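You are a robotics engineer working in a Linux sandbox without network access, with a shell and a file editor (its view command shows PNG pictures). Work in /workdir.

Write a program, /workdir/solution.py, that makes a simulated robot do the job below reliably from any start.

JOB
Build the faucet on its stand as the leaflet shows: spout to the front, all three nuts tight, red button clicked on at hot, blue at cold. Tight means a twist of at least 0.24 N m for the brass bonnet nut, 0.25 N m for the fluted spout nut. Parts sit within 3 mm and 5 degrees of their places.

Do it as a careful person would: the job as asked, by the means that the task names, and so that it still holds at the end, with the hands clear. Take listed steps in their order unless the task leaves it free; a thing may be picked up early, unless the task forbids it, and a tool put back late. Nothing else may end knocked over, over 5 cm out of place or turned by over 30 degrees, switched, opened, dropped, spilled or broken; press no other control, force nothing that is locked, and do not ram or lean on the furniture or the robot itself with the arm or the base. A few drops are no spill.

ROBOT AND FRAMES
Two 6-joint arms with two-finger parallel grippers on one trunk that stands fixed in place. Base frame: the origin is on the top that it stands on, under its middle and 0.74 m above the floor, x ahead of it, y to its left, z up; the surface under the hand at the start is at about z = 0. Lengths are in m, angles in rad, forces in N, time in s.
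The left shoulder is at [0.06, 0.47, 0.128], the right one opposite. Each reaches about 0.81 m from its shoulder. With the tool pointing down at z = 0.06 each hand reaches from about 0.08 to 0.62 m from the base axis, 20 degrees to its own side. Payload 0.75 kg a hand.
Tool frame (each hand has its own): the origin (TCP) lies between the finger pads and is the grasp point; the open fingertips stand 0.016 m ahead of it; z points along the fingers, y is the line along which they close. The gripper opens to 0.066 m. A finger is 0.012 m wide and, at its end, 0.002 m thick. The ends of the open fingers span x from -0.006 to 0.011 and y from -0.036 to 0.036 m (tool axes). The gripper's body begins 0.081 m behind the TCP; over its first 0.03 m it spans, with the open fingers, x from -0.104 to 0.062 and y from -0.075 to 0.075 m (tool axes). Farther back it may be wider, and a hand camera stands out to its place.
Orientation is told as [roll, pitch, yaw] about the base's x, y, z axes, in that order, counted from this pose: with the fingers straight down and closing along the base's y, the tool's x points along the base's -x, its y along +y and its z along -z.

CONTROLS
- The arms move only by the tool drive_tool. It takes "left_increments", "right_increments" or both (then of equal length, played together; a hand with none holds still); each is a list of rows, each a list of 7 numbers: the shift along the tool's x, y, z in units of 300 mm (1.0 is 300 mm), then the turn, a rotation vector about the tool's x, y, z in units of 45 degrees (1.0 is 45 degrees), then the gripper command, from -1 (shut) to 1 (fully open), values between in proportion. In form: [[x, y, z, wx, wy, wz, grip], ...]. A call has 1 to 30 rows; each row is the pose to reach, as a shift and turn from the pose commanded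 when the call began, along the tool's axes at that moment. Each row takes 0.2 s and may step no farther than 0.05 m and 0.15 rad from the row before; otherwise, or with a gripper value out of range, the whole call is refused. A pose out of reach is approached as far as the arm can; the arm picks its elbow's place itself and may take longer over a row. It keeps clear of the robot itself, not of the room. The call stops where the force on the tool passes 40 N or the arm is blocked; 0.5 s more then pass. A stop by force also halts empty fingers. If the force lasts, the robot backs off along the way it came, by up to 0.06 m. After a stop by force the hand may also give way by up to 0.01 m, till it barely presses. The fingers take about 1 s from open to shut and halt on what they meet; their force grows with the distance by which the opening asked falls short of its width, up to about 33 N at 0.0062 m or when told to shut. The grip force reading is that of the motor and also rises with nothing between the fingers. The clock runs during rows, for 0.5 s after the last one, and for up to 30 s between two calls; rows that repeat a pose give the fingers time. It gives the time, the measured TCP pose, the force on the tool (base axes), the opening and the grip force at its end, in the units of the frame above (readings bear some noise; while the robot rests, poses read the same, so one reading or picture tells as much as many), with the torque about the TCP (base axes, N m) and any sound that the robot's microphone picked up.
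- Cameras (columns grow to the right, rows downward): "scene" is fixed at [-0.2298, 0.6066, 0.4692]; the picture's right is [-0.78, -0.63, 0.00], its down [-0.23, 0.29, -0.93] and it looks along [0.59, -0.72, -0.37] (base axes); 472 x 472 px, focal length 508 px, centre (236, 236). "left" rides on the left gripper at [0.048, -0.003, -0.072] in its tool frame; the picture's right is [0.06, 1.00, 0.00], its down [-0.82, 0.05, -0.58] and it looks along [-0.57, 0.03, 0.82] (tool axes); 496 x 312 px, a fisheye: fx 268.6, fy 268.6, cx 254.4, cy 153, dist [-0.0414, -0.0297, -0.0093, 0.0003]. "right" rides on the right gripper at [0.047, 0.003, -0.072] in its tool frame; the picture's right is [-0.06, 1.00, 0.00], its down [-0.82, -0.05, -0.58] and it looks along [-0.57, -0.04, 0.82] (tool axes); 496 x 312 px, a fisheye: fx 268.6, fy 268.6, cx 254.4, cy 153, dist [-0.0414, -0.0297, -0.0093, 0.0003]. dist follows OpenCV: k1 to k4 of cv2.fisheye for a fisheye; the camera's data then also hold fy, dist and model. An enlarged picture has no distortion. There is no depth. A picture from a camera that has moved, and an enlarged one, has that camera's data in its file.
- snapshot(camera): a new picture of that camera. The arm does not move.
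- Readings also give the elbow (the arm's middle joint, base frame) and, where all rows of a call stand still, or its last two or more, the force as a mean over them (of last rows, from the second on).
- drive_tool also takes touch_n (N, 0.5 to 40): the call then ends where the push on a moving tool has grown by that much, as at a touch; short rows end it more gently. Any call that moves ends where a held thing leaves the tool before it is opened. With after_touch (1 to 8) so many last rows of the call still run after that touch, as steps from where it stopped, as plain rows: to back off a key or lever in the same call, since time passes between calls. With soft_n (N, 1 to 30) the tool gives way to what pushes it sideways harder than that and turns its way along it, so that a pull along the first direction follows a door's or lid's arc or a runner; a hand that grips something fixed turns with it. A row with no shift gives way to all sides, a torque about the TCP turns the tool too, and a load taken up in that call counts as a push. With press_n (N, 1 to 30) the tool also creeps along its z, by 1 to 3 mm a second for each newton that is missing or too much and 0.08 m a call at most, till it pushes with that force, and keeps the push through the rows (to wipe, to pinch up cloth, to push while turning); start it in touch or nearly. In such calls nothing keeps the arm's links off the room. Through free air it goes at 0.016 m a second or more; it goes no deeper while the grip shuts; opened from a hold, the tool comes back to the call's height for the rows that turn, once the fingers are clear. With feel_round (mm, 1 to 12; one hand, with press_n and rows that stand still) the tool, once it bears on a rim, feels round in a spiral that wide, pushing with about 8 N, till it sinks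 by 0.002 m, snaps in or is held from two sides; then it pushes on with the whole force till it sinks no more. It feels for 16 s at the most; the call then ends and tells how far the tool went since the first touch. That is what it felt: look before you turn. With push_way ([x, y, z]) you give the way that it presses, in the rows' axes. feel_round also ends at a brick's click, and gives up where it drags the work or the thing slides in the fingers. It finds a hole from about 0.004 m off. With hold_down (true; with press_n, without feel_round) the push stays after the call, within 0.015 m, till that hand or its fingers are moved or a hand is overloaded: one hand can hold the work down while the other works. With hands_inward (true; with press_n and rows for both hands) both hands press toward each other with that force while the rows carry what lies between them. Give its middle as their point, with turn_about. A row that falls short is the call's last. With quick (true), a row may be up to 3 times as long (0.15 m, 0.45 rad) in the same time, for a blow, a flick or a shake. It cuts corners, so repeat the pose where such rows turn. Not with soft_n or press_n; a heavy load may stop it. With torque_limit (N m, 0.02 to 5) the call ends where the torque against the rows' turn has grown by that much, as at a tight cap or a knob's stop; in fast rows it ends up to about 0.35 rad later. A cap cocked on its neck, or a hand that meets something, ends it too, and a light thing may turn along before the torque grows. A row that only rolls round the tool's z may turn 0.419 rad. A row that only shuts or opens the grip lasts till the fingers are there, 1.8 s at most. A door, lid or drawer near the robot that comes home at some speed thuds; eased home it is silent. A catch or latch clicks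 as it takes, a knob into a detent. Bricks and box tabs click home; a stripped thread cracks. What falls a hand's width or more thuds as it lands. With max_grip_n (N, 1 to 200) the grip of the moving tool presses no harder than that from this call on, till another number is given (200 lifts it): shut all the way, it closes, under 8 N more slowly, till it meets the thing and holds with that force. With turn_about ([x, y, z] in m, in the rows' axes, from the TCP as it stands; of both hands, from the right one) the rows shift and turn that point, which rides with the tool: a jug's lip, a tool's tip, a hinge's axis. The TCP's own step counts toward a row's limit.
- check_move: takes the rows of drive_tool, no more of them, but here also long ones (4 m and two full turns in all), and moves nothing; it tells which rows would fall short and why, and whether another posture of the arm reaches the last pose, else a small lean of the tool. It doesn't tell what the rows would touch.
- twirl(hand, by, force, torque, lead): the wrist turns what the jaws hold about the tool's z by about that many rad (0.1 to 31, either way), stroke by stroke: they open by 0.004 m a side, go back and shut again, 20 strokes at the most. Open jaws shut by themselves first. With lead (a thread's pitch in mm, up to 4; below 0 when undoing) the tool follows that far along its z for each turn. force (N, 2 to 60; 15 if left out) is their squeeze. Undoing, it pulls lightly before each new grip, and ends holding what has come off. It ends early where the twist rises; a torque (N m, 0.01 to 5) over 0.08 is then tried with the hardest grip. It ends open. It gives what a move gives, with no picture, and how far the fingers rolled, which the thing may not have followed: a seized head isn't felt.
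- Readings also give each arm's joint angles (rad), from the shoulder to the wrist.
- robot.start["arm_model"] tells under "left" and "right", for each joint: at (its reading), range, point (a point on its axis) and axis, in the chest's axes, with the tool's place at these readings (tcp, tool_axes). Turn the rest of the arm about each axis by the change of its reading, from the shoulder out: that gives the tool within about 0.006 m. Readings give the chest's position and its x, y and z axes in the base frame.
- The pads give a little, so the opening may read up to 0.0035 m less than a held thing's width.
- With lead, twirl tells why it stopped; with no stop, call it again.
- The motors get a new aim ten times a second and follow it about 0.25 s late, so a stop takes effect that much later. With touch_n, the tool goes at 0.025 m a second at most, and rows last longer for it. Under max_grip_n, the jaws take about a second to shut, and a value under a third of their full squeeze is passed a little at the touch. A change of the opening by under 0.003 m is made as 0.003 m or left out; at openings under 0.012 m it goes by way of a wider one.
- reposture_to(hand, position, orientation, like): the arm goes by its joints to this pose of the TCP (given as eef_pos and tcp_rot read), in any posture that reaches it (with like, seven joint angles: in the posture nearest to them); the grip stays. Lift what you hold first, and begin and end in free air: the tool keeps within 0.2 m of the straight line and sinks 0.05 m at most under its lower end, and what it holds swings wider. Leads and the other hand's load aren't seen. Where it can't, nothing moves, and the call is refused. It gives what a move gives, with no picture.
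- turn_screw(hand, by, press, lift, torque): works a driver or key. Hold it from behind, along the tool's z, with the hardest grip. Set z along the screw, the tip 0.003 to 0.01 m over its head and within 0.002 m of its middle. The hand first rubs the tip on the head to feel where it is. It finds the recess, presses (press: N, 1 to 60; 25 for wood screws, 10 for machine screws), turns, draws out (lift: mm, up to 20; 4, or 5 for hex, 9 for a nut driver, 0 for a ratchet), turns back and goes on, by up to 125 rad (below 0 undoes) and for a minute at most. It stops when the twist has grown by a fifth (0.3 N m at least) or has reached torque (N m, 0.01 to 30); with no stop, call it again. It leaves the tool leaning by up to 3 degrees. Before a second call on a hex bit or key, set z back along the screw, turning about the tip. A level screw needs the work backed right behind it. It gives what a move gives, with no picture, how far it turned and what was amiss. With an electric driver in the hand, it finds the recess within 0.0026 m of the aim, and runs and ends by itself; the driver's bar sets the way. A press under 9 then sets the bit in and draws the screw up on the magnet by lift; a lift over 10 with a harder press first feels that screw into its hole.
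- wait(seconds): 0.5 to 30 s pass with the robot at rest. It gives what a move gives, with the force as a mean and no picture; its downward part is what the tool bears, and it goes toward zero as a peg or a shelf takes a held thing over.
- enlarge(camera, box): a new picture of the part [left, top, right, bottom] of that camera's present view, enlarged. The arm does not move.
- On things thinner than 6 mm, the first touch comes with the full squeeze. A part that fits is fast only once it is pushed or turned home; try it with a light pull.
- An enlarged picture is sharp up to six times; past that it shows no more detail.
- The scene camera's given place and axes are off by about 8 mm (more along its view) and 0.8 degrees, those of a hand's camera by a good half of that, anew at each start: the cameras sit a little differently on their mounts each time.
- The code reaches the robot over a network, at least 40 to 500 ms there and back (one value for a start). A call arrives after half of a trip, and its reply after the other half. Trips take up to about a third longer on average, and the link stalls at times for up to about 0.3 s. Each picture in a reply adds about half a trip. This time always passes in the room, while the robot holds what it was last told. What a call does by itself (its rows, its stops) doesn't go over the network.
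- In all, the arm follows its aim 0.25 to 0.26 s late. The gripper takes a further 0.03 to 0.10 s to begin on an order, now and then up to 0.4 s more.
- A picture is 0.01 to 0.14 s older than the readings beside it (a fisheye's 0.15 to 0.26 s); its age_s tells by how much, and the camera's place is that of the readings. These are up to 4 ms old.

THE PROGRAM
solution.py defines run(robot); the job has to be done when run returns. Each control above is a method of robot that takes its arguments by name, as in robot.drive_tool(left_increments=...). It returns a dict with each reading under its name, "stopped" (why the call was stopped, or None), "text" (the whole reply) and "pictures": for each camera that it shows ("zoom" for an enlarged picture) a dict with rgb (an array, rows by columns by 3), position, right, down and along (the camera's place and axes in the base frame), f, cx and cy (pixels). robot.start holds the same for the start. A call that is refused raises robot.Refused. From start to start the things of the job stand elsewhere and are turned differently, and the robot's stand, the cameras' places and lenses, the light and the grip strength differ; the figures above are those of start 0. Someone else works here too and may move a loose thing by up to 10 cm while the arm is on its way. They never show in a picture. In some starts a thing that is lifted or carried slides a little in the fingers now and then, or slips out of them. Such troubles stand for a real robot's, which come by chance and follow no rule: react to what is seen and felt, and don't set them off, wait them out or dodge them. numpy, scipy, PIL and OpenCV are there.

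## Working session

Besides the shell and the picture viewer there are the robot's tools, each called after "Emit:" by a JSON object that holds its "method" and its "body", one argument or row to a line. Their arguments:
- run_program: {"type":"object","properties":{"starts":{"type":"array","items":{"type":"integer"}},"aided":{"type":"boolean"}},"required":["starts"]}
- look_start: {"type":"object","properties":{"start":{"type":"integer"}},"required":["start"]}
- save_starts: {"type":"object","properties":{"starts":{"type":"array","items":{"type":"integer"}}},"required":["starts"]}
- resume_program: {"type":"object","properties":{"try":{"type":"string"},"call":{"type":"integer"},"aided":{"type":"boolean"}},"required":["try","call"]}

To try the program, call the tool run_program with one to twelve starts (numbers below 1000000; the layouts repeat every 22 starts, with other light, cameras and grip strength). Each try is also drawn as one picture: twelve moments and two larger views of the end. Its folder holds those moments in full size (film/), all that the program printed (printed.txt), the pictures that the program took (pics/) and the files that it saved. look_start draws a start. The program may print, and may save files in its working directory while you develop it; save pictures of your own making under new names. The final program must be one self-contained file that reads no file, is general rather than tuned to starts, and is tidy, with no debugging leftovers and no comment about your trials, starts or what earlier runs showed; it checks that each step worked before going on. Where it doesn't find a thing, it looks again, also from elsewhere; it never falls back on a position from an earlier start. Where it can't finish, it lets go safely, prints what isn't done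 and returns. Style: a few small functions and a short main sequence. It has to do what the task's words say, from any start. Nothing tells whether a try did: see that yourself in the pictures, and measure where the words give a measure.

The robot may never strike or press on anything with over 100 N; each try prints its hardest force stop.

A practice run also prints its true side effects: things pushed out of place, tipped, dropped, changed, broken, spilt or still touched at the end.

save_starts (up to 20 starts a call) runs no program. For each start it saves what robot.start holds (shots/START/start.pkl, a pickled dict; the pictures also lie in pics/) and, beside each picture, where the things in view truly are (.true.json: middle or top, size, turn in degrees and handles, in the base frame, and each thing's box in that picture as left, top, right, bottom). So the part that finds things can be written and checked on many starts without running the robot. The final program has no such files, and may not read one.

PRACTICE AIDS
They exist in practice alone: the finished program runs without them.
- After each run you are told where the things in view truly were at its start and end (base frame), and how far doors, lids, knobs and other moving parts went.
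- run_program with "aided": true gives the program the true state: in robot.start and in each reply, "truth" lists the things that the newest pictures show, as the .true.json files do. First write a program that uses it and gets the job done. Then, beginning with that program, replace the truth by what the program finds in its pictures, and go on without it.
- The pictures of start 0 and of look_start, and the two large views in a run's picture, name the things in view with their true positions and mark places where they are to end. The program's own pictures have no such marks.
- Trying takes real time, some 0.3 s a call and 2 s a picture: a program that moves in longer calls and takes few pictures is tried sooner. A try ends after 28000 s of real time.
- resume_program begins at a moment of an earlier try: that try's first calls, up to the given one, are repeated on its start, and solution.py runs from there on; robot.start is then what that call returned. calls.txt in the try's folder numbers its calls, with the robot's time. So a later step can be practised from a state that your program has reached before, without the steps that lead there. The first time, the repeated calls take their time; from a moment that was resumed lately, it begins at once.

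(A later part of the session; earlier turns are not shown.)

Emit:
{"method": "run_program", "body": {
  "starts": [94,95,96,97,98,99,108,109,110,111,112,113],
  "aided": true
}}

```text
start 94: the program ran to its end; ended at 2781 s after 1382 calls; force stops 21, the hardest at 66 N; side effects: tf board is still touched; picture: runs/065_start94/film.png
truly, at the start (base frame, m): chrome deck plate middle [0.409, -0.08, 0.019], turned -90.0 degrees; valve cartridge middle [0.246, 0.115, 0.047], turned -90.0 degrees; fiber gasket middle [0.246, 0.172, 0.022], turned -90.0 degrees; chrome dome middle [0.316, 0.128, 0.031], turned -90.0 degrees; cross handle middle [0.329, 0.218, 0.022], turned -90.0 degrees; spout seal ring middle [0.44, -0.325, 0.022], turned -90.0 degrees; valve cartridge middle [0.246, -0.275, 0.047], turned -90.0 degrees; fiber gasket middle [0.246, -0.332, 0.022], turned -90.0 degrees; chrome dome middle [0.316, -0.288, 0.031], turned -90.0 degrees; cross handle middle [0.347, -0.41, 0.022], turned -90.0 degrees; spout seal ring middle [0.44, -0.395, 0.022], turned -90.0 degrees; swing spout middle [0.439, 0.169, 0.045], turned -180.0 degrees; spray diverter middle [0.384, -0.33, 0.03], turned -90.0 degrees; brass bonnet nut middle [0.252, 0.235, 0.023], turned -90.0 degrees; red index button middle [0.391, 0.202, 0.019], turned 41.0 degrees; brass bonnet nut middle [0.252, -0.395, 0.023], turned -90.0 degrees
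truly, at the end (base frame, m): chrome deck plate middle [0.288, -0.072, 0.049], turned -90.0 degrees; valve cartridge middle [0.287, 0.029, 0.087], turned -90.0 degrees; fiber gasket middle [0.287, 0.028, 0.079], turned -85.0 degrees; chrome dome middle [0.164, 0.356, 0.025], turned 164.0 degrees; cross handle middle [0.329, 0.218, 0.022], turned -90.0 degrees; spout seal ring middle [0.287, -0.073, 0.058], turned -34.0 degrees; valve cartridge middle [0.289, -0.174, 0.087], turned -90.0 degrees; fiber gasket middle [0.289, -0.174, 0.079], turned -46.0 degrees; chrome dome middle [0.29, -0.175, 0.075], turned -13.0 degrees; cross handle middle [0.346, -0.41, 0.022], turned -90.0 degrees; spout seal ring middle [0.288, -0.073, 0.104], turned -75.0 degrees; swing spout middle [0.211, -0.074, 0.096], turned -90.0 degrees; spray diverter middle [0.288, -0.073, 0.11], turned -59.0 degrees; brass bonnet nut middle [0.289, -0.174, 0.074], turned 162.0 degrees; red index button middle [0.391, 0.202, 0.019], turned 41.0 degrees; brass bonnet nut middle [0.286, 0.029, 0.074], turned -92.0 degrees
opped: stopped in row 3 (left hand): the force on the tool passed its limit at 51 N (the readings are from after the stop); the commanded pose is now the measured one; trying again
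the left hand was stopped: stopped in row 2 (left hand): the force on the tool passed its limit at 66 N (the readings are from after the stop); the commanded pose is now the measured one; trying again
the left hand was stopped: stopped in row 2 (left hand): the force on the tool passed its limit at 52 N (the readings are from after the stop); the commanded pose is now the measured one; trying again
CRASH 13 Trouble('the dome could not be fitted')
the left hand was stopped: stopped in row 3 (left hand): the force on the tool passed its limit at 50 N (the readings are from after the stop); the commanded pose is now the measured one; trying again
the left hand was stopped: stopped in row 2 (left hand): the force on the tool passed its limit at 52 N (the readings are from after the stop); the commanded pose is now the measured one; trying again
the left hand was stopped: stopped in row 2 (left hand): the force on the tool passed its limit at 56 N (the readings are from after the stop); the commanded pose is now the measured one; trying again
the left hand was stopped: stopped in row 2 (left hand): the force on the tool passed its limit at 64 N (the readings are from after the stop); the commanded pose is now the measured one; trying again
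the left hand was stopped: stopped in row 2 (left hand): the force on the tool passed its limit at 51 N (the readings are from after the stop); the commanded pose is now the measured one; trying again
the left hand was stopped: stopped in row 2 (left hand): the force on the tool passed its limit at 64 N (the readings are from after the stop); the commanded pose is now the measured one; trying again
the left hand was stopped: stopped in row 2 (left hand): the force on the tool passed its limit at 49 N (the readings are from after the stop); the commanded pose is now the measured one; trying again
the left hand was stopped: stopped in row 2 (left hand): the force on the tool passed its limit at 50 N (the readings are from after the stop); the commanded pose is now the measured one; trying again
the left hand was stopped: stopped in row 2 (left hand): the force on the tool passed its limit at 52 N (the readings are from after the stop); the commanded pose is now the measured one; trying again
CRASH 15 Trouble('the handle could not be fitted')
done 13

start 95: the program ran to its end; ended at 2996 s after 1684 calls; force stops 2, the hardest at 40 N; side effects: none; picture: runs/065_start95/film.png
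truly, at the start (base frame, m): chrome deck plate middle [0.509, -0.08, 0.019], turned -90.0 degrees; valve cartridge middle [0.484, 0.09, 0.047], turned -52.0 degrees; fiber gasket middle [0.346, 0.172, 0.022], turned -90.0 degrees; chrome dome middle [0.416, 0.128, 0.031], turned -90.0 degrees; cross handle middle [0.428, 0.307, 0.01], turned 134.0 degrees; spout seal ring middle [0.54, -0.325, 0.022], turned -90.0 degrees; valve cartridge middle [0.373, -0.277, 0.047], turned -64.0 degrees; fiber gasket middle [0.346, -0.332, 0.022], turned -90.0 degrees; chrome dome middle [0.434, -0.295, 0.031], turned -87.0 degrees; cross handle middle [0.455, -0.395, 0.022], turned 127.0 degrees; spout seal ring middle [0.54, -0.395, 0.022], turned -90.0 degrees; swing spout middle [0.539, 0.169, 0.045], turned -180.0 degrees; spray diverter middle [0.582, -0.397, 0.018], turned 16.0 degrees; brass bonnet nut middle [0.371, 0.221, 0.023], turned -134.0 degrees; red index button middle [0.482, 0.185, 0.019], turned -90.0 degrees; brass bonnet nut middle [0.352, -0.395, 0.023], turned -90.0 degrees
truly, at the end (base frame, m): chrome deck plate middle [0.387, -0.082, 0.049], turned -90.0 degrees; valve cartridge middle [0.387, 0.02, 0.087], turned -72.0 degrees; fiber gasket middle [0.387, 0.021, 0.079], turned -83.0 degrees; chrome dome middle [0.388, 0.02, 0.075], turned -152.0 degrees; cross handle middle [0.387, 0.02, 0.104], turned 91.0 degrees; spout seal ring middle [0.387, -0.082, 0.058], turned -95.0 degrees; valve cartridge middle [0.387, -0.182, 0.087], turned -78.0 degrees; fiber gasket middle [0.387, -0.182, 0.079], turned -46.0 degrees; chrome dome middle [0.388, -0.182, 0.075], turned -42.0 degrees; cross handle middle [0.386, -0.182, 0.104], turned 179.0 degrees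; spout seal ring middle [0.388, -0.082, 0.104], turned -55.0 degrees; swing spout middle [0.311, -0.081, 0.096], turned -91.0 degrees; brass bonnet nut middle [0.387, 0.021, 0.074], turned 35.0 degrees; red index button middle [0.387, 0.021, 0.121], turned -77.0 degrees; brass bonnet nut middle [0.387, -0.182, 0.074], turned -49.0 degrees; blue index button middle [0.387, -0.182, 0.121], turned 120.0 degrees
the cartridge is not in the fingers; trying again
the bonnet nut is not in the fingers; trying again
the bonnet nut cannot be reached; trying again
the bonnet nut cannot be reached; trying again
the fingers missed the spout nut; trying again
the dome is not in the fingers; trying again
done 18

start 96: the program ran to its end; ended at 3307 s after 1571 calls; force stops 2, the hardest at 40 N; side effects: none; picture: runs/065_start96/film.png
truly, at the start (base frame, m): chrome deck plate middle [0.409, -0.08, 0.019], turned -90.0 degrees; valve cartridge middle [0.246, 0.115, 0.047], turned -90.0 degrees; fiber gasket middle [0.246, 0.172, 0.022], turned -90.0 degrees; chrome dome middle [0.316, 0.128, 0.031], turned -90.0 degrees; cross handle middle [0.329, 0.218, 0.022], turned -90.0 degrees; spout seal ring middle [0.44, -0.325, 0.022], turned -90.0 degrees; valve cartridge middle [0.246, -0.275, 0.047], turned -90.0 degrees; fiber gasket middle [0.246, -0.332, 0.022], turned -90.0 degrees; chrome dome middle [0.316, -0.288, 0.031], turned -90.0 degrees; cross handle middle [0.36, -0.419, 0.022], turned 83.0 degrees; spout seal ring middle [0.44, -0.395, 0.022], turned -90.0 degrees; swing spout middle [0.439, 0.169, 0.045], turned -180.0 degrees; spray diverter middle [0.332, -0.344, 0.03], turned -135.0 degrees; brass bonnet nut middle [0.252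, 0.235, 0.023], turned -90.0 degrees; red index button middle [0.382, 0.185, 0.019], turned -90.0 degrees; brass bonnet nut middle [0.252, -0.395, 0.023], turned -90.0 degrees
truly, at the end (base frame, m): chrome deck plate middle [0.285, -0.076, 0.049], turned -89.0 degrees; valve cartridge middle [0.285, 0.025, 0.087], turned -89.0 degrees; fiber gasket middle [0.285, 0.025, 0.079], turned -85.0 degrees; chrome dome middle [0.267, 0.209, 0.036], turned -148.0 degrees; cross handle middle [0.323, 0.222, 0.022], turned -73.0 degrees; spout seal ring middle [0.285, -0.077, 0.058], turned -34.0 degrees; valve cartridge middle [0.286, -0.177, 0.087], turned -91.0 degrees; fiber gasket middle [0.286, -0.177, 0.079], turned -46.0 degrees; chrome dome middle [0.287, -0.177, 0.075], turned -75.0 degrees; cross handle middle [0.286, -0.176, 0.104], turned 90.0 degrees; spout seal ring middle [0.286, -0.077, 0.104], turned -41.0 degrees; swing spout middle [0.209, -0.078, 0.096], turned -90.0 degrees; spray diverter middle [0.285, -0.076, 0.11], turned -104.0 degrees; brass bonnet nut middle [0.284, 0.026, 0.074], turned -78.0 degrees; red index button middle [0.381, 0.19, 0.019], turned -83.0 degrees; brass bonnet nut middle [0.286, -0.178, 0.074], turned -49.0 degrees
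the bonnet nut is not in the fingers; trying again
the dome is not in the fingers; trying again
the left hand was stopped: stopped in row 5 (left hand): the held thing left the tool; the commanded pose is now the measured one; trying again
no dome is to be seen; trying again
no dome is to be seen; trying again
CRASH 13 SystemError('too many calls')
done 15

start 97: the program ran to its end; ended at 2634 s after 1335 calls; force stops 0; side effects: none; picture: runs/065_start97/film.png
truly, at the start (base frame, m): chrome deck plate middle [0.509, -0.08, 0.019], turned -90.0 degrees; valve cartridge middle [0.346, 0.115, 0.047], turned -90.0 degrees; fiber gasket middle [0.346, 0.172, 0.022], turned -90.0 degrees; chrome dome middle [0.416, 0.128, 0.031], turned -90.0 degrees; cross handle middle [0.429, 0.218, 0.022], turned -90.0 degrees; spout seal ring middle [0.54, -0.325, 0.022], turned -90.0 degrees; valve cartridge middle [0.346, -0.275, 0.047], turned -90.0 degrees; fiber gasket middle [0.346, -0.332, 0.022], turned -90.0 degrees; chrome dome middle [0.416, -0.288, 0.031], turned -90.0 degrees; cross handle middle [0.444, -0.387, 0.022], turned -170.0 degrees; spout seal ring middle [0.54, -0.395, 0.022], turned -90.0 degrees; swing spout middle [0.539, 0.169, 0.045], turned -180.0 degrees; spray diverter middle [0.484, -0.33, 0.03], turned -90.0 degrees; brass bonnet nut middle [0.352, 0.235, 0.023], turned -90.0 degrees; red index button middle [0.482, 0.185, 0.019], turned -90.0 degrees; brass bonnet nut middle [0.352, -0.395, 0.023], turned -90.0 degrees
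truly, at the end (base frame, m): chrome deck plate middle [0.388, -0.081, 0.049], turned -90.0 degrees; valve cartridge middle [0.335, 0.083, 0.025], turned -90.0 degrees; fiber gasket middle [0.346, 0.172, 0.022], turned -90.0 degrees; chrome dome middle [0.416, 0.127, 0.031], turned -90.0 degrees; cross handle middle [0.429, 0.217, 0.022], turned -90.0 degrees; spout seal ring middle [0.388, -0.081, 0.058], turned -48.0 degrees; valve cartridge middle [0.388, -0.182, 0.087], turned -76.0 degrees; fiber gasket middle [0.389, -0.182, 0.079], turned -46.0 degrees; chrome dome middle [0.388, -0.181, 0.075], turned -75.0 degrees; cross handle middle [0.388, -0.182, 0.104], turned -90.0 degrees; spout seal ring middle [0.389, -0.081, 0.104], turned -58.0 degrees; swing spout middle [0.312, -0.08, 0.096], turned -91.0 degrees; spray diverter middle [0.388, -0.08, 0.11], turned -61.0 degrees; brass bonnet nut middle [0.352, 0.235, 0.023], turned -90.0 degrees; red index button middle [0.482, 0.184, 0.019], turned -90.0 degrees; brass bonnet nut middle [0.388, -0.182, 0.074], turned -79.0 degrees
the cartridge is not in the fingers; trying again
the cartridge cannot be reached; trying again
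the cartridge cannot be reached; trying again
the cartridge cannot be reached; trying again
the cartridge cannot be reached; trying again
the cartridge cannot be reached; trying again
the cartridge cannot be reached; trying again
the cartridge cannot be reached; trying again
the cartridge cannot be reached; trying again
CRASH 2 Trouble('the cartridge could not be fitted')
the bonnet nut is not in the fingers; trying again
done 12

start 98: the program ran to its end; ended at 3359 s after 1846 calls; force stops 0; side effects: none; picture: runs/065_start98/film.png
truly, at the start (base frame, m): chrome deck plate middle [0.409, -0.08, 0.019], turned -90.0 degrees; valve cartridge middle [0.246, 0.115, 0.047], turned -90.0 degrees; fiber gasket middle [0.246, 0.172, 0.022], turned -90.0 degrees; chrome dome middle [0.316, 0.128, 0.031], turned -90.0 degrees; cross handle middle [0.186, 0.198, 0.012], turned 100.0 degrees; spout seal ring middle [0.44, -0.325, 0.022], turned -90.0 degrees; valve cartridge middle [0.246, -0.275, 0.047], turned -90.0 degrees; fiber gasket middle [0.246, -0.332, 0.022], turned -90.0 degrees; chrome dome middle [0.316, -0.288, 0.031], turned -90.0 degrees; cross handle middle [0.358, -0.392, 0.022], turned -67.0 degrees; spout seal ring middle [0.44, -0.395, 0.022], turned -90.0 degrees; swing spout middle [0.439, 0.169, 0.045], turned -180.0 degrees; spray diverter middle [0.483, -0.423, 0.018], turned -177.0 degrees; brass bonnet nut middle [0.252, 0.235, 0.023], turned -90.0 degrees; red index button middle [0.382, 0.185, 0.019], turned -90.0 degrees; brass bonnet nut middle [0.252, -0.395, 0.023], turned -90.0 degrees
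truly, at the end (base frame, m): chrome deck plate middle [0.288, -0.078, 0.049], turned -90.0 degrees; valve cartridge middle [0.289, 0.023, 0.087], turned -91.0 degrees; fiber gasket middle [0.289, 0.023, 0.079], turned -87.0 degrees; chrome dome middle [0.289, 0.023, 0.075], turned -91.0 degrees; cross handle middle [0.289, 0.023, 0.104], turned 90.0 degrees; spout seal ring middle [0.289, -0.08, 0.058], turned -34.0 degrees; valve cartridge middle [0.288, -0.18, 0.087], turned -91.0 degrees; fiber gasket middle [0.288, -0.18, 0.079], turned -47.0 degrees; chrome dome middle [0.293, -0.189, 0.103], turned -26.0 degrees; cross handle middle [0.357, -0.391, 0.022], turned -67.0 degrees; spout seal ring middle [0.289, -0.08, 0.104], turned -44.0 degrees; swing spout middle [0.212, -0.08, 0.096], turned -90.0 degrees; spray diverter middle [0.288, -0.079, 0.11], turned -25.0 degrees; brass bonnet nut middle [0.288, 0.023, 0.074], turned 161.0 degrees; red index button middle [0.288, 0.023, 0.121], turned -98.0 degrees; brass bonnet nut middle [0.287, -0.181, 0.074], turned -51.0 degrees
the bonnet nut is not in the fingers; trying again
something keeps the fingers from the bonnet nut; trying again
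the spout nut is not where it was; trying again
the dome is not in the fingers; trying again
the dome does not go home; trying again
the dome does not go home; trying again
the dome does not go home; trying again
the dome does not go home; trying again
the dome does not go home; trying again
the dome does not go home; trying again
the dome does not go home; trying again
the dome does not go home; trying again
CRASH 12 Trouble('the dome could not be fitted')
done 15

start 99: the program ran to its end; ended at 2611 s after 1255 calls; force stops 0; side effects: none; picture: runs/065_start99/film.png
truly, at the start (base frame, m): chrome deck plate middle [0.509, -0.08, 0.019], turned -90.0 degrees; valve cartridge middle [0.346, 0.115, 0.047], turned -90.0 degrees; fiber gasket middle [0.346, 0.172, 0.022], turned -90.0 degrees; chrome dome middle [0.416, 0.128, 0.031], turned -90.0 degrees; cross handle middle [0.421, 0.285, 0.012], turned 178.0 degrees; spout seal ring middle [0.54, -0.325, 0.022], turned -90.0 degrees; valve cartridge middle [0.346, -0.275, 0.047], turned -90.0 degrees; fiber gasket middle [0.346, -0.332, 0.022], turned -90.0 degrees; chrome dome middle [0.416, -0.288, 0.031], turned -90.0 degrees; cross handle middle [0.468, -0.409, 0.022], turned 107.0 degrees; spout seal ring middle [0.54, -0.395, 0.022], turned -90.0 degrees; swing spout middle [0.539, 0.169, 0.045], turned -180.0 degrees; spray diverter middle [0.428, -0.343, 0.03], turned -82.0 degrees; brass bonnet nut middle [0.352, 0.235, 0.023], turned -90.0 degrees; red index button middle [0.482, 0.185, 0.019], turned -90.0 degrees; brass bonnet nut middle [0.352, -0.395, 0.023], turned -90.0 degrees
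truly, at the end (base frame, m): chrome deck plate middle [0.388, -0.081, 0.049], turned -90.0 degrees; valve cartridge middle [0.384, 0.116, 0.026], turned 18.0 degrees; fiber gasket middle [0.346, 0.172, 0.022], turned -90.0 degrees; chrome dome middle [0.416, 0.128, 0.031], turned -90.0 degrees; cross handle middle [0.42, 0.286, 0.012], turned 179.0 degrees; spout seal ring middle [0.389, -0.082, 0.058], turned -93.0 degrees; valve cartridge middle [0.389, -0.183, 0.087], turned -75.0 degrees; fiber gasket middle [0.389, -0.182, 0.079], turned -46.0 degrees; chrome dome middle [0.389, -0.183, 0.075], turned 15.0 degrees; cross handle middle [0.388, -0.183, 0.104], turned -179.0 degrees; spout seal ring middle [0.389, -0.082, 0.104], turned -59.0 degrees; swing spout middle [0.312, -0.083, 0.096], turned -90.0 degrees; spray diverter middle [0.388, -0.082, 0.11], turned -60.0 degrees; brass bonnet nut middle [0.352, 0.235, 0.023], turned -90.0 degrees; red index button middle [0.482, 0.184, 0.019], turned -90.0 degrees; brass bonnet nut middle [0.388, -0.183, 0.074], turned -63.0 degrees
the cartridge is not in the fingers; trying again
the cartridge cannot be reached; trying again
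the cartridge cannot be reached; trying again
the cartridge cannot be reached; trying again
the cartridge cannot be reached; trying again
the cartridge cannot be reached; trying again
the cartridge cannot be reached; trying again
the cartridge cannot be reached; trying again
the cartridge cannot be reached; trying again
CRASH 2 Trouble('the cartridge could not be fitted')
done 12

start 108: the program ran to its end; ended at 3567 s after 1762 calls; force stops 0; side effects: none; picture: runs/065_start108/film.png
truly, at the start (base frame, m): chrome deck plate middle [0.509, -0.08, 0.019], turned -90.0 degrees; valve cartridge middle [0.346, 0.115, 0.047], turned -90.0 degrees; fiber gasket middle [0.346, 0.172, 0.022], turned -90.0 degrees; chrome dome middle [0.416, 0.128, 0.031], turned -90.0 degrees; cross handle middle [0.429, 0.218, 0.022], turned -90.0 degrees; spout seal ring middle [0.54, -0.325, 0.022], turned -90.0 degrees; valve cartridge middle [0.346, -0.275, 0.047], turned -90.0 degrees; fiber gasket middle [0.346, -0.332, 0.022], turned -90.0 degrees; chrome dome middle [0.416, -0.288, 0.031], turned -90.0 degrees; cross handle middle [0.429, -0.378, 0.022], turned -90.0 degrees; spout seal ring middle [0.54, -0.395, 0.022], turned -90.0 degrees; swing spout middle [0.539, 0.169, 0.045], turned -180.0 degrees; spray diverter middle [0.499, -0.352, 0.03], turned -34.0 degrees; brass bonnet nut middle [0.352, 0.235, 0.023], turned -90.0 degrees; red index button middle [0.482, 0.185, 0.019], turned -90.0 degrees; brass bonnet nut middle [0.353, -0.378, 0.023], turned -13.0 degrees
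truly, at the end (base frame, m): chrome deck plate middle [0.388, -0.08, 0.049], turned -90.0 degrees; valve cartridge middle [0.389, 0.022, 0.087], turned -106.0 degrees; fiber gasket middle [0.388, 0.022, 0.079], turned -106.0 degrees; chrome dome middle [0.397, 0.177, 0.037], turned 163.0 degrees; cross handle middle [0.429, 0.218, 0.022], turned -90.0 degrees; spout seal ring middle [0.388, -0.08, 0.058], turned -49.0 degrees; valve cartridge middle [0.388, -0.181, 0.087], turned -75.0 degrees; fiber gasket middle [0.388, -0.181, 0.079], turned -115.0 degrees; chrome dome middle [0.388, -0.181, 0.075], turned 30.0 degrees; cross handle middle [0.388, -0.181, 0.104], turned -89.0 degrees; spout seal ring middle [0.389, -0.08, 0.104], turned -63.0 degrees; swing spout middle [0.312, -0.08, 0.096], turned -90.0 degrees; brass bonnet nut middle [0.388, 0.022, 0.074], turned -63.0 degrees; red index button middle [0.481, 0.185, 0.019], turned -90.0 degrees; brass bonnet nut middle [0.388, -0.181, 0.074], turned 12.0 degrees; blue index button middle [0.481, 0.12, 0.019], turned -90.0 degrees
the bonnet nut is not in the fingers; trying again
something keeps the fingers from the bonnet nut; trying again
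something keeps the fingers from the bonnet nut; trying again
something keeps the fingers from the bonnet nut; trying again
the dome is not in the fingers; trying again
the dome is not where it was; trying again
the dome is not where it was; trying again
no dome is to be seen; trying again
the dome is not where it was; trying again
CRASH 13 SystemError('too many calls')
a place is out of reach; trying again
the blue button is not where it was; trying again
a place is out of reach; trying again
a place is out of reach; trying again
a place is out of reach; trying again
a place is out of reach; trying again
a place is out of reach; trying again
a place is out of reach; trying again
a place is out of reach; trying again
CRASH 17 Trouble('the blue button could not be fitted')
done 14

start 109: the program ran to its end; ended at 2956 s after 1438 calls; force stops 0; side effects: none; picture: runs/065_start109/film.png
truly, at the start (base frame, m): chrome deck plate middle [0.509, -0.08, 0.019], turned -90.0 degrees; valve cartridge middle [0.346, 0.115, 0.047], turned -90.0 degrees; fiber gasket middle [0.346, 0.172, 0.022], turned -90.0 degrees; chrome dome middle [0.416, 0.128, 0.031], turned -90.0 degrees; cross handle middle [0.428, 0.257, 0.022], turned 53.0 degrees; spout seal ring middle [0.54, -0.325, 0.022], turned -90.0 degrees; valve cartridge middle [0.346, -0.275, 0.047], turned -90.0 degrees; fiber gasket middle [0.346, -0.332, 0.022], turned -90.0 degrees; chrome dome middle [0.428, -0.297, 0.031], turned -125.0 degrees; cross handle middle [0.435, -0.417, 0.022], turned 93.0 degrees; spout seal ring middle [0.54, -0.395, 0.022], turned -90.0 degrees; swing spout middle [0.539, 0.169, 0.045], turned -180.0 degrees; spray diverter middle [0.494,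 -0.381, 0.03], turned -161.0 degrees; brass bonnet nut middle [0.352, 0.235, 0.023], turned -90.0 degrees; red index button middle [0.482, 0.185, 0.019], turned -90.0 degrees; brass bonnet nut middle [0.341, -0.402, 0.023], turned -24.0 degrees
truly, at the end (base frame, m): chrome deck plate middle [0.387, -0.082, 0.049], turned -90.0 degrees; valve cartridge middle [0.396, 0.11, 0.025], turned 24.0 degrees; fiber gasket middle [0.345, 0.171, 0.022], turned -90.0 degrees; chrome dome middle [0.42, 0.128, 0.031], turned -90.0 degrees; cross handle middle [0.427, 0.256, 0.022], turned 53.0 degrees; valve cartridge middle [0.388, -0.182, 0.087], turned -76.0 degrees; fiber gasket middle [0.389, -0.182, 0.079], turned -46.0 degrees; chrome dome middle [0.387, -0.183, 0.075], turned -80.0 degrees; cross handle middle [0.389, -0.182, 0.104], turned 180.0 degrees; swing spout middle [0.312, -0.081, 0.096], turned -91.0 degrees; spray diverter middle [0.388, -0.08, 0.11], turned -122.0 degrees; brass bonnet nut middle [0.388, -0.183, 0.074], turned 85.0 degrees; red index button middle [0.481, 0.184, 0.019], turned -90.0 degrees; brass bonnet nut middle [0.385, -0.305, 0.028], turned 71.0 degrees; blue index button middle [0.388, -0.183, 0.121], turned -105.0 degrees; fluted spout nut middle [0.388, -0.081, 0.12], turned -119.0 degrees
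the cartridge is not in the fingers; trying again
the cartridge cannot be reached; trying again
the cartridge cannot be reached; trying again
the cartridge cannot be reached; trying again
the cartridge cannot be reached; trying again
the cartridge cannot be reached; trying again
the cartridge cannot be reached; trying again
the cartridge cannot be reached; trying again
the cartridge cannot be reached; trying again
CRASH 2 Trouble('the cartridge could not be fitted')
the bonnet nut is not in the fingers; trying again
the seal ring is not in the fingers; trying again
the dome is not in the fingers; trying again
done 12

start 110: the program crashed; ended at 1028 s after 615 calls; force stops 1, the hardest at 41 N; side effects: tf deck is still touched; picture: runs/065_start110/film.png
truly, at the start (base frame, m): chrome deck plate middle [0.409, -0.08, 0.019], turned -90.0 degrees; valve cartridge middle [0.246, 0.115, 0.047], turned -90.0 degrees; fiber gasket middle [0.246, 0.172, 0.022], turned -90.0 degrees; chrome dome middle [0.316, 0.128, 0.031], turned -90.0 degrees; cross handle middle [0.329, 0.218, 0.022], turned -90.0 degrees; spout seal ring middle [0.44, -0.325, 0.022], turned -90.0 degrees; valve cartridge middle [0.246, -0.275, 0.047], turned -90.0 degrees; fiber gasket middle [0.246, -0.332, 0.022], turned -90.0 degrees; chrome dome middle [0.316, -0.288, 0.031], turned -90.0 degrees; cross handle middle [0.329, -0.378, 0.022], turned -90.0 degrees; spout seal ring middle [0.44, -0.395, 0.022], turned -90.0 degrees; swing spout middle [0.439, 0.169, 0.045], turned -180.0 degrees; spray diverter middle [0.384, -0.33, 0.03], turned -90.0 degrees; brass bonnet nut middle [0.252, 0.246, 0.023], turned -22.0 degrees; red index button middle [0.382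, 0.185, 0.019], turned -90.0 degrees; brass bonnet nut middle [0.252, -0.395, 0.023], turned -90.0 degrees
truly, at the end (base frame, m): chrome deck plate middle [0.289, -0.082, 0.049], turned -91.0 degrees; valve cartridge middle [0.288, 0.02, 0.087], turned -89.0 degrees; fiber gasket middle [0.289, 0.02, 0.08], turned -83.0 degrees; chrome dome middle [0.319, 0.132, 0.031], turned -92.0 degrees; cross handle middle [0.329, 0.218, 0.022], turned -90.0 degrees; spout seal ring middle [0.439, -0.326, 0.022], turned -90.0 degrees; valve cartridge middle [0.288, -0.182, 0.087], turned -76.0 degrees; chrome dome middle [0.315, -0.288, 0.031], turned -90.0 degrees; cross handle middle [0.328, -0.378, 0.022], turned -90.0 degrees; spout seal ring middle [0.439, -0.396, 0.022], turned -90.0 degrees; swing spout middle [0.438, 0.169, 0.045], turned -180.0 degrees; spray diverter middle [0.383, -0.33, 0.03], turned -90.0 degrees; brass bonnet nut middle [0.121, 0.089, 0.016], turned 151.0 degrees; red index button middle [0.382, 0.185, 0.019], turned -90.0 degrees; brass bonnet nut middle [0.288, -0.182, 0.074], turned -33.0 degrees; blue index button middle [0.382, 0.12, 0.019], turned -90.0 degrees
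elf.path(goals, pace), press):
           ~~~~~~~~~~~^^^^^^^^^^^^^^^^^^^^^^^^^^^^^^^
  File "solution.py", line 728, in follow
    done = self.send([(self.order + orders[0]) / 2, *orders, orders[-1]], **options)
  File "solution.py", line 686, in send
    self.note(self.robot.drive_tool(**{self.side + '_increments': rows}, **options))
              ~~~~~~~~~~~~~~~~~~~~~^^^^^^^^^^^^^^^^^^^^^^^^^^^^^^^^^^^^^^^^^^^^^^^^
  File "solution.py", line 2015, in call
    return f(**kw)
  File "solution.py", line 1907, in call
    r = f(**kw); self.n += 1
    return self._answer()
           ~~~~~~~~~~~~^^
Refused: row 1 steps farther than a row can; nothing moved

During handling of the above exception, another exception occurred:

Traceback (most recent call last):
  File "solution.py", line 2036, in run
    with suppress(Trouble): free_hand(bench)
                            ~~~~~~~~~^^^^^^^
  File "solution.py", line 1523, in free_hand
    open_hand(hand)
    ~~~~~~~~~^^^^^^
  File "solution.py", line 1506, in open_hand
    hand.rise(30 * MM)
    ~~~~~~~~~^^^^^^^^^
  File "solution.py", line 790, in rise
    self.move(self.within_reach(raised(self.tool, height)), pace=pace, press=0)
    ~~~~~~~~~^^^^^^^^^^^^^^^^^^^^^^^^^^^^^^^^^^^^^^^^^^^^^^^^^^^^^^^^^^^^^^^^^^
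  File "solution.py", line 748, in move
    if not self.follow(self.path(goals, pace), press):
           ~~~~~~~~~~~^^^^^^^^^^^^^^^^^^^^^^^^^^^^^^^
  File "solution.py", line 728, in follow
    done = self.send([(self.order + orders[0]) / 2, *orders, orders[-1]], **options)
  File "solution.py", line 686, in send
    self.note(self.robot.drive_tool(**{self.side + '_increments': rows}, **options))
              ~~~~~~~~~~~~~~~~~~~~~^^^^^^^^^^^^^^^^^^^^^^^^^^^^^^^^^^^^^^^^^^^^^^^^
  File "solution.py", line 2015, in call
    return f(**kw)
  File "solution.py", line 1907, in call
    r = f(**kw); self.n += 1
Refused: row 1 steps farther than a row can; nothing moved

start 111: the program ran to its end; ended at 2658 s after 1432 calls; force stops 0; side effects: none; picture: runs/065_start111/film.png
truly, at the start (base frame, m): chrome deck plate middle [0.409, -0.08, 0.019], turned -90.0 degrees; valve cartridge middle [0.246, 0.115, 0.047], turned -90.0 degrees; fiber gasket middle [0.246, 0.172, 0.022], turned -90.0 degrees; chrome dome middle [0.316, 0.128, 0.031], turned -90.0 degrees; cross handle middle [0.185, 0.241, 0.012], turned 115.0 degrees; spout seal ring middle [0.44, -0.325, 0.022], turned -90.0 degrees; valve cartridge middle [0.246, -0.275, 0.047], turned -90.0 degrees; fiber gasket middle [0.246, -0.332, 0.022], turned -90.0 degrees; chrome dome middle [0.316, -0.288, 0.031], turned -90.0 degrees; cross handle middle [0.329, -0.378, 0.022], turned -90.0 degrees; spout seal ring middle [0.44, -0.395, 0.022], turned -90.0 degrees; swing spout middle [0.439, 0.169, 0.045], turned -180.0 degrees; spray diverter middle [0.382, -0.391, 0.03], turned 60.0 degrees; brass bonnet nut middle [0.252, 0.235, 0.023], turned -90.0 degrees; red index button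 middle [0.389, 0.179, 0.019], turned 138.0 degrees; brass bonnet nut middle [0.252, -0.395, 0.023], turned -90.0 degrees
truly, at the end (base frame, m): chrome deck plate middle [0.29, -0.077, 0.049], turned -90.0 degrees; valve cartridge middle [0.289, 0.023, 0.087], turned -79.0 degrees; fiber gasket middle [0.289, 0.023, 0.079], turned -83.0 degrees; chrome dome middle [0.29, 0.023, 0.075], turned -121.0 degrees; cross handle middle [0.289, 0.023, 0.104], turned 90.0 degrees; spout seal ring middle [0.289, -0.078, 0.058], turned -35.0 degrees; valve cartridge middle [0.288, -0.18, 0.087], turned -90.0 degrees; fiber gasket middle [0.289, -0.179, 0.079], turned -46.0 degrees; chrome dome middle [0.289, -0.18, 0.075], turned -135.0 degrees; cross handle middle [0.288, -0.18, 0.104], turned -1.0 degrees; spout seal ring middle [0.289, -0.079, 0.104], turned -75.0 degrees; swing spout middle [0.213, -0.079, 0.096], turned -91.0 degrees; spray diverter middle [0.289, -0.078, 0.11], turned 103.0 degrees; brass bonnet nut middle [0.289, 0.023, 0.074], turned -153.0 degrees; red index button middle [0.289, 0.023, 0.121], turned 124.0 degrees; brass bonnet nut middle [0.288, -0.18, 0.074], turned -47.0 degrees
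the cartridge is not in the fingers; trying again
the dome is not in the fingers; trying again
done 18

start 112: the program ran to its end; ended at 2547 s after 1491 calls; force stops 1, the hardest at 40 N; side effects: none; picture: runs/065_start112/film.png
truly, at the start (base frame, m): chrome deck plate middle [0.509, -0.08, 0.019], turned -90.0 degrees; valve cartridge middle [0.346, 0.115, 0.047], turned -90.0 degrees; fiber gasket middle [0.346, 0.172, 0.022], turned -90.0 degrees; chrome dome middle [0.416, 0.128, 0.031], turned -90.0 degrees; cross handle middle [0.277, 0.137, 0.01], turned 45.0 degrees; spout seal ring middle [0.54, -0.325, 0.022], turned -90.0 degrees; valve cartridge middle [0.346, -0.275, 0.047], turned -90.0 degrees; fiber gasket middle [0.346, -0.332, 0.022], turned -90.0 degrees; chrome dome middle [0.416, -0.288, 0.031], turned -90.0 degrees; cross handle middle [0.435, -0.404, 0.022], turned 153.0 degrees; spout seal ring middle [0.54, -0.395, 0.022], turned -90.0 degrees; swing spout middle [0.539, 0.169, 0.045], turned -180.0 degrees; spray diverter middle [0.581, -0.4, 0.018], turned 70.0 degrees; brass bonnet nut middle [0.348, 0.242, 0.023], turned 44.0 degrees; red index button middle [0.482, 0.185, 0.019], turned -90.0 degrees; brass bonnet nut middle [0.352, -0.395, 0.023], turned -90.0 degrees
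truly, at the end (base frame, m): chrome deck plate middle [0.39, -0.08, 0.049], turned -90.0 degrees; valve cartridge middle [0.389, 0.022, 0.087], turned -105.0 degrees; fiber gasket middle [0.389, 0.022, 0.079], turned -106.0 degrees; chrome dome middle [0.39, 0.022, 0.075], turned -45.0 degrees; cross handle middle [0.388, 0.021, 0.104], turned -3.0 degrees; valve cartridge middle [0.389, -0.181, 0.087], turned -75.0 degrees; fiber gasket middle [0.389, -0.181, 0.079], turned -46.0 degrees; chrome dome middle [0.388, -0.18, 0.075], turned -149.0 degrees; cross handle middle [0.388, -0.181, 0.104], turned 180.0 degrees; swing spout middle [0.313, -0.08, 0.096], turned -91.0 degrees; brass bonnet nut middle [0.389, 0.022, 0.074], turned -33.0 degrees; red index button middle [0.389, 0.022, 0.121], turned -135.0 degrees; brass bonnet nut middle [0.388, -0.182, 0.074], turned -139.0 degrees; blue index button middle [0.388, -0.182, 0.121], turned -120.0 degrees; fluted spout nut middle [0.389, -0.08, 0.12], turned -69.0 degrees; orange crew t-shirt middle [0.491, -0.562, 0.046], its own corners (two of the hem, then the upper outer ends) [[0.534, -0.463, 0.002], [0.515, -0.495, 0.002], [0.451, -0.465, 0.031], [0.465, -0.466, 0.004]], the middle of its top edge [0.47, -0.62, 0.079], 12% lying open
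the bonnet nut is not in the fingers; trying again
the bonnet nut is not where it was; trying again
the dome is not in the fingers; trying again
done 18

start 113: the program ran to its end; ended at 2487 s after 1417 calls; force stops 2, the hardest at 40 N; side effects: none; picture: runs/065_start113/film.png
truly, at the start (base frame, m): chrome deck plate middle [0.409, -0.08, 0.019], turned -90.0 degrees; valve cartridge middle [0.246, 0.115, 0.047], turned -90.0 degrees; fiber gasket middle [0.246, 0.172, 0.022], turned -90.0 degrees; chrome dome middle [0.316, 0.128, 0.031], turned -90.0 degrees; cross handle middle [0.174, 0.233, 0.011], turned -105.0 degrees; spout seal ring middle [0.44, -0.325, 0.022], turned -90.0 degrees; valve cartridge middle [0.246, -0.275, 0.047], turned -90.0 degrees; fiber gasket middle [0.246, -0.332, 0.022], turned -90.0 degrees; chrome dome middle [0.316, -0.288, 0.031], turned -90.0 degrees; cross handle middle [0.329, -0.378, 0.022], turned -90.0 degrees; spout seal ring middle [0.44, -0.395, 0.022], turned -90.0 degrees; swing spout middle [0.439, 0.169, 0.045], turned -180.0 degrees; spray diverter middle [0.386, -0.437, 0.018], turned -50.0 degrees; brass bonnet nut middle [0.252, 0.235, 0.023], turned -90.0 degrees; red index button middle [0.382, 0.185, 0.019], turned -90.0 degrees; brass bonnet nut middle [0.252, -0.395, 0.023], turned -90.0 degrees
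truly, at the end (base frame, m): chrome deck plate middle [0.29, -0.079, 0.049], turned -90.0 degrees; valve cartridge middle [0.289, 0.022, 0.087], turned -90.0 degrees; fiber gasket middle [0.29, 0.022, 0.079], turned -90.0 degrees; chrome dome middle [0.29, 0.021, 0.075], turned -150.0 degrees; cross handle middle [0.289, 0.021, 0.104], turned -180.0 degrees; spout seal ring middle [0.29, -0.08, 0.058], turned -35.0 degrees; valve cartridge middle [0.289, -0.181, 0.087], turned -64.0 degrees; fiber gasket middle [0.29, -0.18, 0.079], turned -47.0 degrees; chrome dome middle [0.29, -0.181, 0.075], turned -149.0 degrees; cross handle middle [0.289, -0.181, 0.104], turned 0.0 degrees; spout seal ring middle [0.29, -0.08, 0.104], turned -77.0 degrees; swing spout middle [0.213, -0.081, 0.096], turned -90.0 degrees; spray diverter middle [0.289, -0.079, 0.11], turned 14.0 degrees; brass bonnet nut middle [0.289, 0.022, 0.074], turned 161.0 degrees; red index button middle [0.289, 0.022, 0.121], turned -121.0 degrees; brass bonnet nut middle [0.289, -0.181, 0.074], turned -49.0 degrees
the cartridge is not in the fingers; trying again
the bonnet nut is not in the fingers; trying again
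done 18
```

```bash
cd /workdir; for s in 94 95 96 97 98 99 108 109 110 111 112 113; do echo "--- $s"; awk '/^== STEP/{s=$3} /TROUBLE|== DROP|LOCATE|LEVELLING|fallen\?|laid/{print s,$0}' runs/065_start$s/dev.log | cut -c1-150 | uniq -f3 -c | sed 's/^ *//; s/   */ /g' | awk '!(/fallen/ && ($0 ~ /c 0\.[12]/))' | head -24; done
```

```text
--- 94
1 5 == DROP 0.33
1 5 TROUBLE the bonnet nut is not in the fingers
1 5 fallen? bonnet nut v 0.47 c 0.46 (18.1 -264.5 33.0 y-92 t175.5)
1 5 laid (-136.0 14.8 -1.4 y-90 t0.2)
1 6 laid (-119.7 121.1 17.5 y80 t89.5)
1 6 laid (-133.0 76.2 9.1 y1 t0.6)
1 7 TROUBLE the left hand was stopped: stopped in row 11 (left hand): the force on the tool passed its limit at 40 N (the readings are from after the 
1 9 laid (-121.0 0.1 1.9 y120 t10.8)
1 12 TROUBLE the dome is not where it was
1 12 fallen? dome v 0.45 c 0.47 (18.1 -280.0 10.0 y-4 t1.0)
1 13 == DROP 0.53
1 13 TROUBLE the dome is not in the fingers
1 13 fallen? dome v 0.36 c 0.38 (-113.8 458.3 23.5 y-106 t88.6)
1 13 TROUBLE something keeps the fingers from the dome
1 13 TROUBLE the left hand was stopped: stopped in row 9 (left hand): the force on the tool passed its limit at 48 N (the readings are from after the 
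1 13 TROUBLE the left hand was stopped: stopped in row 3 (left hand): the force on the tool passed its limit at 50 N (the readings are from after the 
1 13 TROUBLE the left hand was stopped: stopped in row 2 (left hand): the force on the tool passed its limit at 53 N (the readings are from after the 
1 13 TROUBLE the left hand was stopped: stopped in row 3 (left hand): the force on the tool passed its limit at 52 N (the readings are from after the 
1 13 TROUBLE the left hand was stopped: stopped in row 3 (left hand): the force on the tool passed its limit at 51 N (the readings are from after the 
1 13 TROUBLE the left hand was stopped: stopped in row 2 (left hand): the force on the tool passed its limit at 66 N (the readings are from after the 
1 13 TROUBLE the left hand was stopped: stopped in row 2 (left hand): the force on the tool passed its limit at 52 N (the readings are from after the 
1 15 TROUBLE the left hand was stopped: stopped in row 3 (left hand): the force on the tool passed its limit at 50 N (the readings are from after the 
1 15 TROUBLE the left hand was stopped: stopped in row 2 (left hand): the force on the tool passed its limit at 52 N (the readings are from after the 
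1 15 TROUBLE the left hand was stopped: stopped in row 2 (left hand): the force on the tool passed its limit at 56 N (the readings are from after the 
--- 95
1 1 == DROP 0.44
1 1 TROUBLE the cartridge is not in the fingers
1 6 == DROP 0.57
1 6 TROUBLE the bonnet nut is not in the fingers
1 6 fallen? bonnet nut v 0.38 c 0.43 (-5.1 177.0 33.7 y-175 t176.1)
1 6 TROUBLE the bonnet nut cannot be reached
1 6 fallen? bonnet nut v 0.41 c 0.43 (-5.5 177.1 33.7 y-151 t179.6)
1 6 TROUBLE the bonnet nut cannot be reached
1 6 fallen? bonnet nut v 0.40 c 0.43 (-5.5 177.2 34.2 y-111 t179.1)
1 6 laid (-58.6 301.5 27.6 y40 t89.2)
1 6 laid (-134.8 105.9 3.7 y-120 t0.2)
1 9 laid (-120.0 -1.6 8.7 y120 t11.5)
1 11 TROUBLE the fingers missed the spout nut
1 13 TROUBLE the dome is not in the fingers
1 13 fallen? dome v 0.34 c 0.56 (14.5 223.9 10.5 y-4 t1.0)
1 16 LOCATE FAILED 0.41 k138_locate
1 17 laid (-150.3 104.8 2.5 y60 t0.3)
--- 96
1 6 == DROP 0.51
1 6 TROUBLE the bonnet nut is not in the fingers
1 6 fallen? bonnet nut v 0.45 c 0.44 (-18.3 189.2 17.6 y-40 t23.3)
1 6 laid (-135.3 105.2 0.9 y60 t0.2)
1 9 laid (-120.6 -0.2 2.7 y120 t11.2)
1 13 == DROP 0.51
1 13 TROUBLE the dome is not in the fingers
1 13 fallen? dome v 0.46 c 0.36 (-19.2 297.0 34.6 y-63 t90.6)
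1 13 TROUBLE the left hand was stopped: stopped in row 5 (left hand): the held thing left the tool; the commanded pose is now the measured one
1 13 fallen? dome v 0.48 c 0.35 (-14.2 284.8 15.4 y2 t11.4)
1 13 fallen? dome v 0.55 c 0.37 (-10.9 284.5 17.2 y180 t8.5)
1 13 fallen? dome v 0.19 c 0.30 (185.0 171.8 46.8 y144 t141.0)
1 13 fallen? dome v 0.57 c 0.36 (-10.9 284.8 17.3 y-177 t9.9)
1 13 fallen? dome v 0.19 c 0.31 (169.6 155.4 32.0 y-23 t53.7)
1 13 TROUBLE no dome is to be seen
1 13 fallen? dome v 0.47 c 0.35 (-14.2 284.8 16.4 y2 t11.4)
1 13 fallen? dome v 0.55 c 0.37 (-10.9 284.5 17.2 y180 t8.5)
1 13 fallen? dome v 0.19 c 0.31 (185.7 171.3 46.0 y147 t139.9)
1 13 fallen? dome v 0.57 c 0.35 (-11.7 284.5 18.3 y-177 t11.1)
1 13 fallen? dome v 0.19 c 0.34 (185.5 173.7 42.5 y151 t133.6)
1 13 TROUBLE no dome is to be seen
1 13 fallen? dome v 0.47 c 0.36 (-12.1 284.6 19.2 y-178 t9.6)
1 13 fallen? dome v 0.55 c 0.37 (-10.9 284.5 17.2 y180 t8.5)
1 13 fallen? dome v 0.19 c 0.30 (169.2 149.7 30.9 y-21 t48.1)
--- 97
1 2 == DROP 0.49
1 2 TROUBLE the cartridge is not in the fingers
1 2 fallen? cartridge v 0.33 c 0.41 (-19.6 157.4 18.8 y170 t79.9)
1 2 TROUBLE the cartridge cannot be reached
1 2 fallen? cartridge v 0.34 c 0.41 (-19.5 157.7 18.8 y171 t79.7)
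1 2 TROUBLE the cartridge cannot be reached
1 2 fallen? cartridge v 0.34 c 0.41 (-19.6 157.4 18.8 y170 t79.9)
1 2 TROUBLE the cartridge cannot be reached
1 2 fallen? cartridge v 0.36 c 0.40 (-19.6 157.7 18.5 y170 t79.0)
1 2 TROUBLE the cartridge cannot be reached
1 2 fallen? cartridge v 0.37 c 0.41 (-19.5 157.6 18.4 y170 t80.0)
1 2 TROUBLE the cartridge cannot be reached
1 2 fallen? cartridge v 0.36 c 0.41 (-19.6 157.5 18.7 y170 t79.5)
1 2 TROUBLE the cartridge cannot be reached
1 2 fallen? cartridge v 0.35 c 0.42 (-19.5 157.9 18.7 y171 t79.5)
1 2 TROUBLE the cartridge cannot be reached
1 2 fallen? cartridge v 0.34 c 0.41 (-19.5 157.6 18.9 y170 t80.0)
1 2 TROUBLE the cartridge cannot be reached
1 5 == DROP 0.40
1 5 TROUBLE the bonnet nut is not in the fingers
1 5 fallen? bonnet nut v 0.48 c 0.46 (-22.1 -233.4 10.5 y21 t1.5)
1 8 LEVELLING FAILED and.load.kind.name} is not in the fingers')
1 9 laid (-120.9 -3.0 3.8 y120 t11.6)
1 17 laid (-134.7 104.3 0.1 y30 t0.4)
--- 98
1 6 == DROP 0.58
1 6 TROUBLE the bonnet nut is not in the fingers
1 6 fallen? bonnet nut v 0.36 c 0.43 (-6.4 195.3 37.0 y178 t165.0)
1 6 TROUBLE something keeps the fingers from the bonnet nut
1 6 fallen? bonnet nut v 0.36 c 0.43 (-6.8 195.3 37.1 y177 t166.5)
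1 6 laid (-44.0 299.3 27.9 y40 t89.6)
1 6 laid (-134.0 118.0 0.1 y150 t0.6)
1 9 laid (-120.8 -0.3 3.8 y120 t11.1)
1 11 TROUBLE the spout nut is not where it was
1 12 == DROP 0.55
1 12 TROUBLE the dome is not in the fingers
8 12 TROUBLE the dome does not go home
1 14 laid (-135.0 134.3 1.2 y30 t0.3)
--- 99
1 2 == DROP 0.43
1 2 TROUBLE the cartridge is not in the fingers
1 2 fallen? cartridge v 0.32 c 0.38 (3.4 163.5 23.0 y104 t88.0)
1 2 TROUBLE the cartridge cannot be reached
1 2 fallen? cartridge v 0.34 c 0.38 (3.3 164.0 23.5 y104 t88.5)
1 2 TROUBLE the cartridge cannot be reached
1 2 fallen? cartridge v 0.36 c 0.38 (3.8 164.1 23.4 y105 t88.7)
1 2 TROUBLE the cartridge cannot be reached
1 2 fallen? cartridge v 0.34 c 0.37 (3.7 164.1 23.0 y104 t88.5)
1 2 TROUBLE the cartridge cannot be reached
1 2 fallen? cartridge v 0.34 c 0.37 (3.3 164.0 23.0 y104 t88.5)
1 2 TROUBLE the cartridge cannot be reached
1 2 fallen? cartridge v 0.34 c 0.37 (3.7 164.1 23.1 y104 t88.7)
1 2 TROUBLE the cartridge cannot be reached
1 2 fallen? cartridge v 0.33 c 0.37 (2.9 164.5 23.6 y104 t88.0)
1 2 TROUBLE the cartridge cannot be reached
1 2 fallen? cartridge v 0.32 c 0.38 (3.7 164.1 22.9 y104 t88.3)
1 2 TROUBLE the cartridge cannot be reached
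1 9 laid (-118.2 0.0 2.1 y120 t11.5)
1 17 laid (-133.8 105.1 -1.3 y30 t0.3)
--- 108
1 6 == DROP 0.55
1 6 TROUBLE the bonnet nut is not in the fingers
1 6 fallen? bonnet nut v 0.48 c 0.45 (-13.6 174.0 11.5 y23 t0.0)
1 6 TROUBLE something keeps the fingers from the bonnet nut
1 6 fallen? bonnet nut v 0.47 c 0.45 (-13.6 173.1 11.5 y21 t1.5)
1 6 TROUBLE something keeps the fingers from the bonnet nut
1 6 fallen? bonnet nut v 0.46 c 0.45 (-13.6 174.0 12.0 y23 t0.0)
1 6 TROUBLE something keeps the fingers from the bonnet nut
1 6 fallen? bonnet nut v 0.48 c 0.46 (-13.6 173.1 11.5 y21 t1.5)
1 9 laid (-119.9 -1.6 3.7 y120 t11.4)
1 13 == DROP 0.47
1 13 TROUBLE the dome is not in the fingers
1 13 fallen? dome v 0.51 c 0.36 (10.6 258.9 19.7 y118 t7.9)
1 13 fallen? dome v 0.57 c 0.37 (10.8 257.1 22.4 y115 t20.4)
1 13 TROUBLE the dome is not where it was
1 13 fallen? dome v 0.51 c 0.36 (10.2 258.0 20.1 y112 t7.3)
1 13 fallen? dome v 0.57 c 0.37 (10.6 256.7 22.3 y119 t20.0)
1 13 TROUBLE the dome is not where it was
1 13 fallen? dome v 0.51 c 0.35 (9.9 257.0 22.4 y59 t11.9)
1 13 fallen? dome v 0.57 c 0.37 (11.3 257.0 20.5 y151 t12.4)
1 13 fallen? dome v 0.59 c 0.37 (9.5 257.0 22.4 y59 t11.6)
1 13 fallen? dome v 0.18 c 0.30 (170.5 156.8 31.5 y-18 t52.3)
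1 13 TROUBLE no dome is to be seen
1 13 fallen? dome v 0.51 c 0.36 (11.1 258.9 19.2 y118 t7.9)
--- 109
1 2 == DROP 0.44
1 2 TROUBLE the cartridge is not in the fingers
1 2 fallen? cartridge v 0.29 c 0.36 (12.7 157.3 19.8 y108 t82.0)
1 2 TROUBLE the cartridge cannot be reached
1 2 fallen? cartridge v 0.31 c 0.36 (13.1 157.3 20.2 y108 t81.9)
1 2 TROUBLE the cartridge cannot be reached
1 2 fallen? cartridge v 0.28 c 0.37 (12.7 157.3 19.8 y108 t82.0)
1 2 TROUBLE the cartridge cannot be reached
1 2 fallen? cartridge v 0.30 c 0.36 (13.2 157.3 19.8 y108 t82.0)
1 2 TROUBLE the cartridge cannot be reached
1 2 fallen? cartridge v 0.30 c 0.36 (13.1 157.3 19.7 y108 t81.9)
1 2 TROUBLE the cartridge cannot be reached
1 2 fallen? cartridge v 0.29 c 0.36 (13.2 157.3 19.8 y108 t82.0)
1 2 TROUBLE the cartridge cannot be reached
1 2 fallen? cartridge v 0.31 c 0.36 (12.5 157.3 19.3 y108 t80.9)
1 2 TROUBLE the cartridge cannot be reached
1 2 fallen? cartridge v 0.31 c 0.36 (13.2 157.3 20.1 y108 t82.6)
1 2 TROUBLE the cartridge cannot be reached
1 5 == DROP 0.54
1 5 TROUBLE the bonnet nut is not in the fingers
1 5 fallen? bonnet nut v 0.48 c 0.42 (-13.8 -220.9 28.0 y-18 t93.6)
1 5 laid (-135.0 44.6 -1.5 y-90 t0.2)
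1 9 laid (-119.9 -0.1 3.7 y120 t11.3)
1 10 TROUBLE the seal ring is not in the fingers
--- 110
1 6 == DROP 0.58
1 6 TROUBLE the bonnet nut is not in the fingers
1 6 fallen? bonnet nut v 0.40 c 0.45 (-11.1 200.5 34.0 y180 t178.5)
1 6 laid (-164.4 178.6 16.6 y-120 t89.5)
1 6 TROUBLE something keeps the fingers from the bonnet nut
--- 111
1 2 == DROP 0.30
1 2 TROUBLE the cartridge is not in the fingers
1 2 fallen? cartridge v 0.41 c 0.44 (-41.2 177.4 22.7 y-105 t49.1)
1 2 laid (-119.9 103.6 -0.3 y-90 t0.4)
1 9 laid (-120.0 -1.2 2.6 y120 t11.2)
1 13 == DROP 0.31
1 13 TROUBLE the dome is not in the fingers
1 13 fallen? dome v 0.23 c 0.54 (22.5 196.0 12.0 y-10 t0.0)
1 14 laid (-134.1 134.8 0.1 y-30 t0.2)
1 17 laid (-119.9 135.0 -0.0 y-60 t0.2)
--- 112
1 5 == DROP 0.29
1 5 TROUBLE the bonnet nut is not in the fingers
1 5 fallen? bonnet nut v 0.43 c 0.50 (-31.1 -281.0 11.0 y6 t0.0)
1 5 TROUBLE the bonnet nut is not where it was
1 5 fallen? bonnet nut v 0.35 c 0.48 (1.8 -260.7 11.0 y6 t3.4)
1 9 laid (-120.4 -1.3 6.7 y120 t11.3)
1 13 == DROP 0.55
1 13 TROUBLE the dome is not in the fingers
1 13 fallen? dome v 0.48 c 0.58 (6.1 227.0 49.5 y-0 t179.0)
1 13 laid (-135.5 270.6 23.6 y120 t89.3)
1 13 LOCATE FAILED 0.35 k100_locate
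1 13 laid (-168.5 134.1 1.7 y-151 t0.3)
1 17 laid (-150.2 105.3 1.9 y-0 t0.2)
--- 113
1 1 == DROP 0.27
1 1 TROUBLE the cartridge is not in the fingers
1 6 == DROP 0.30
1 6 TROUBLE the bonnet nut is not in the fingers
1 6 fallen? bonnet nut v 0.49 c 0.46 (-24.4 262.5 15.1 y55 t16.4)
1 6 laid (-135.2 105.8 -2.4 y-30 t0.4)
1 9 laid (-120.9 -1.0 1.6 y120 t11.4)
1 14 laid (-135.1 134.0 0.3 y-30 t0.2)
1 17 laid (-119.8 134.5 -0.9 y-90 t0.1)
```

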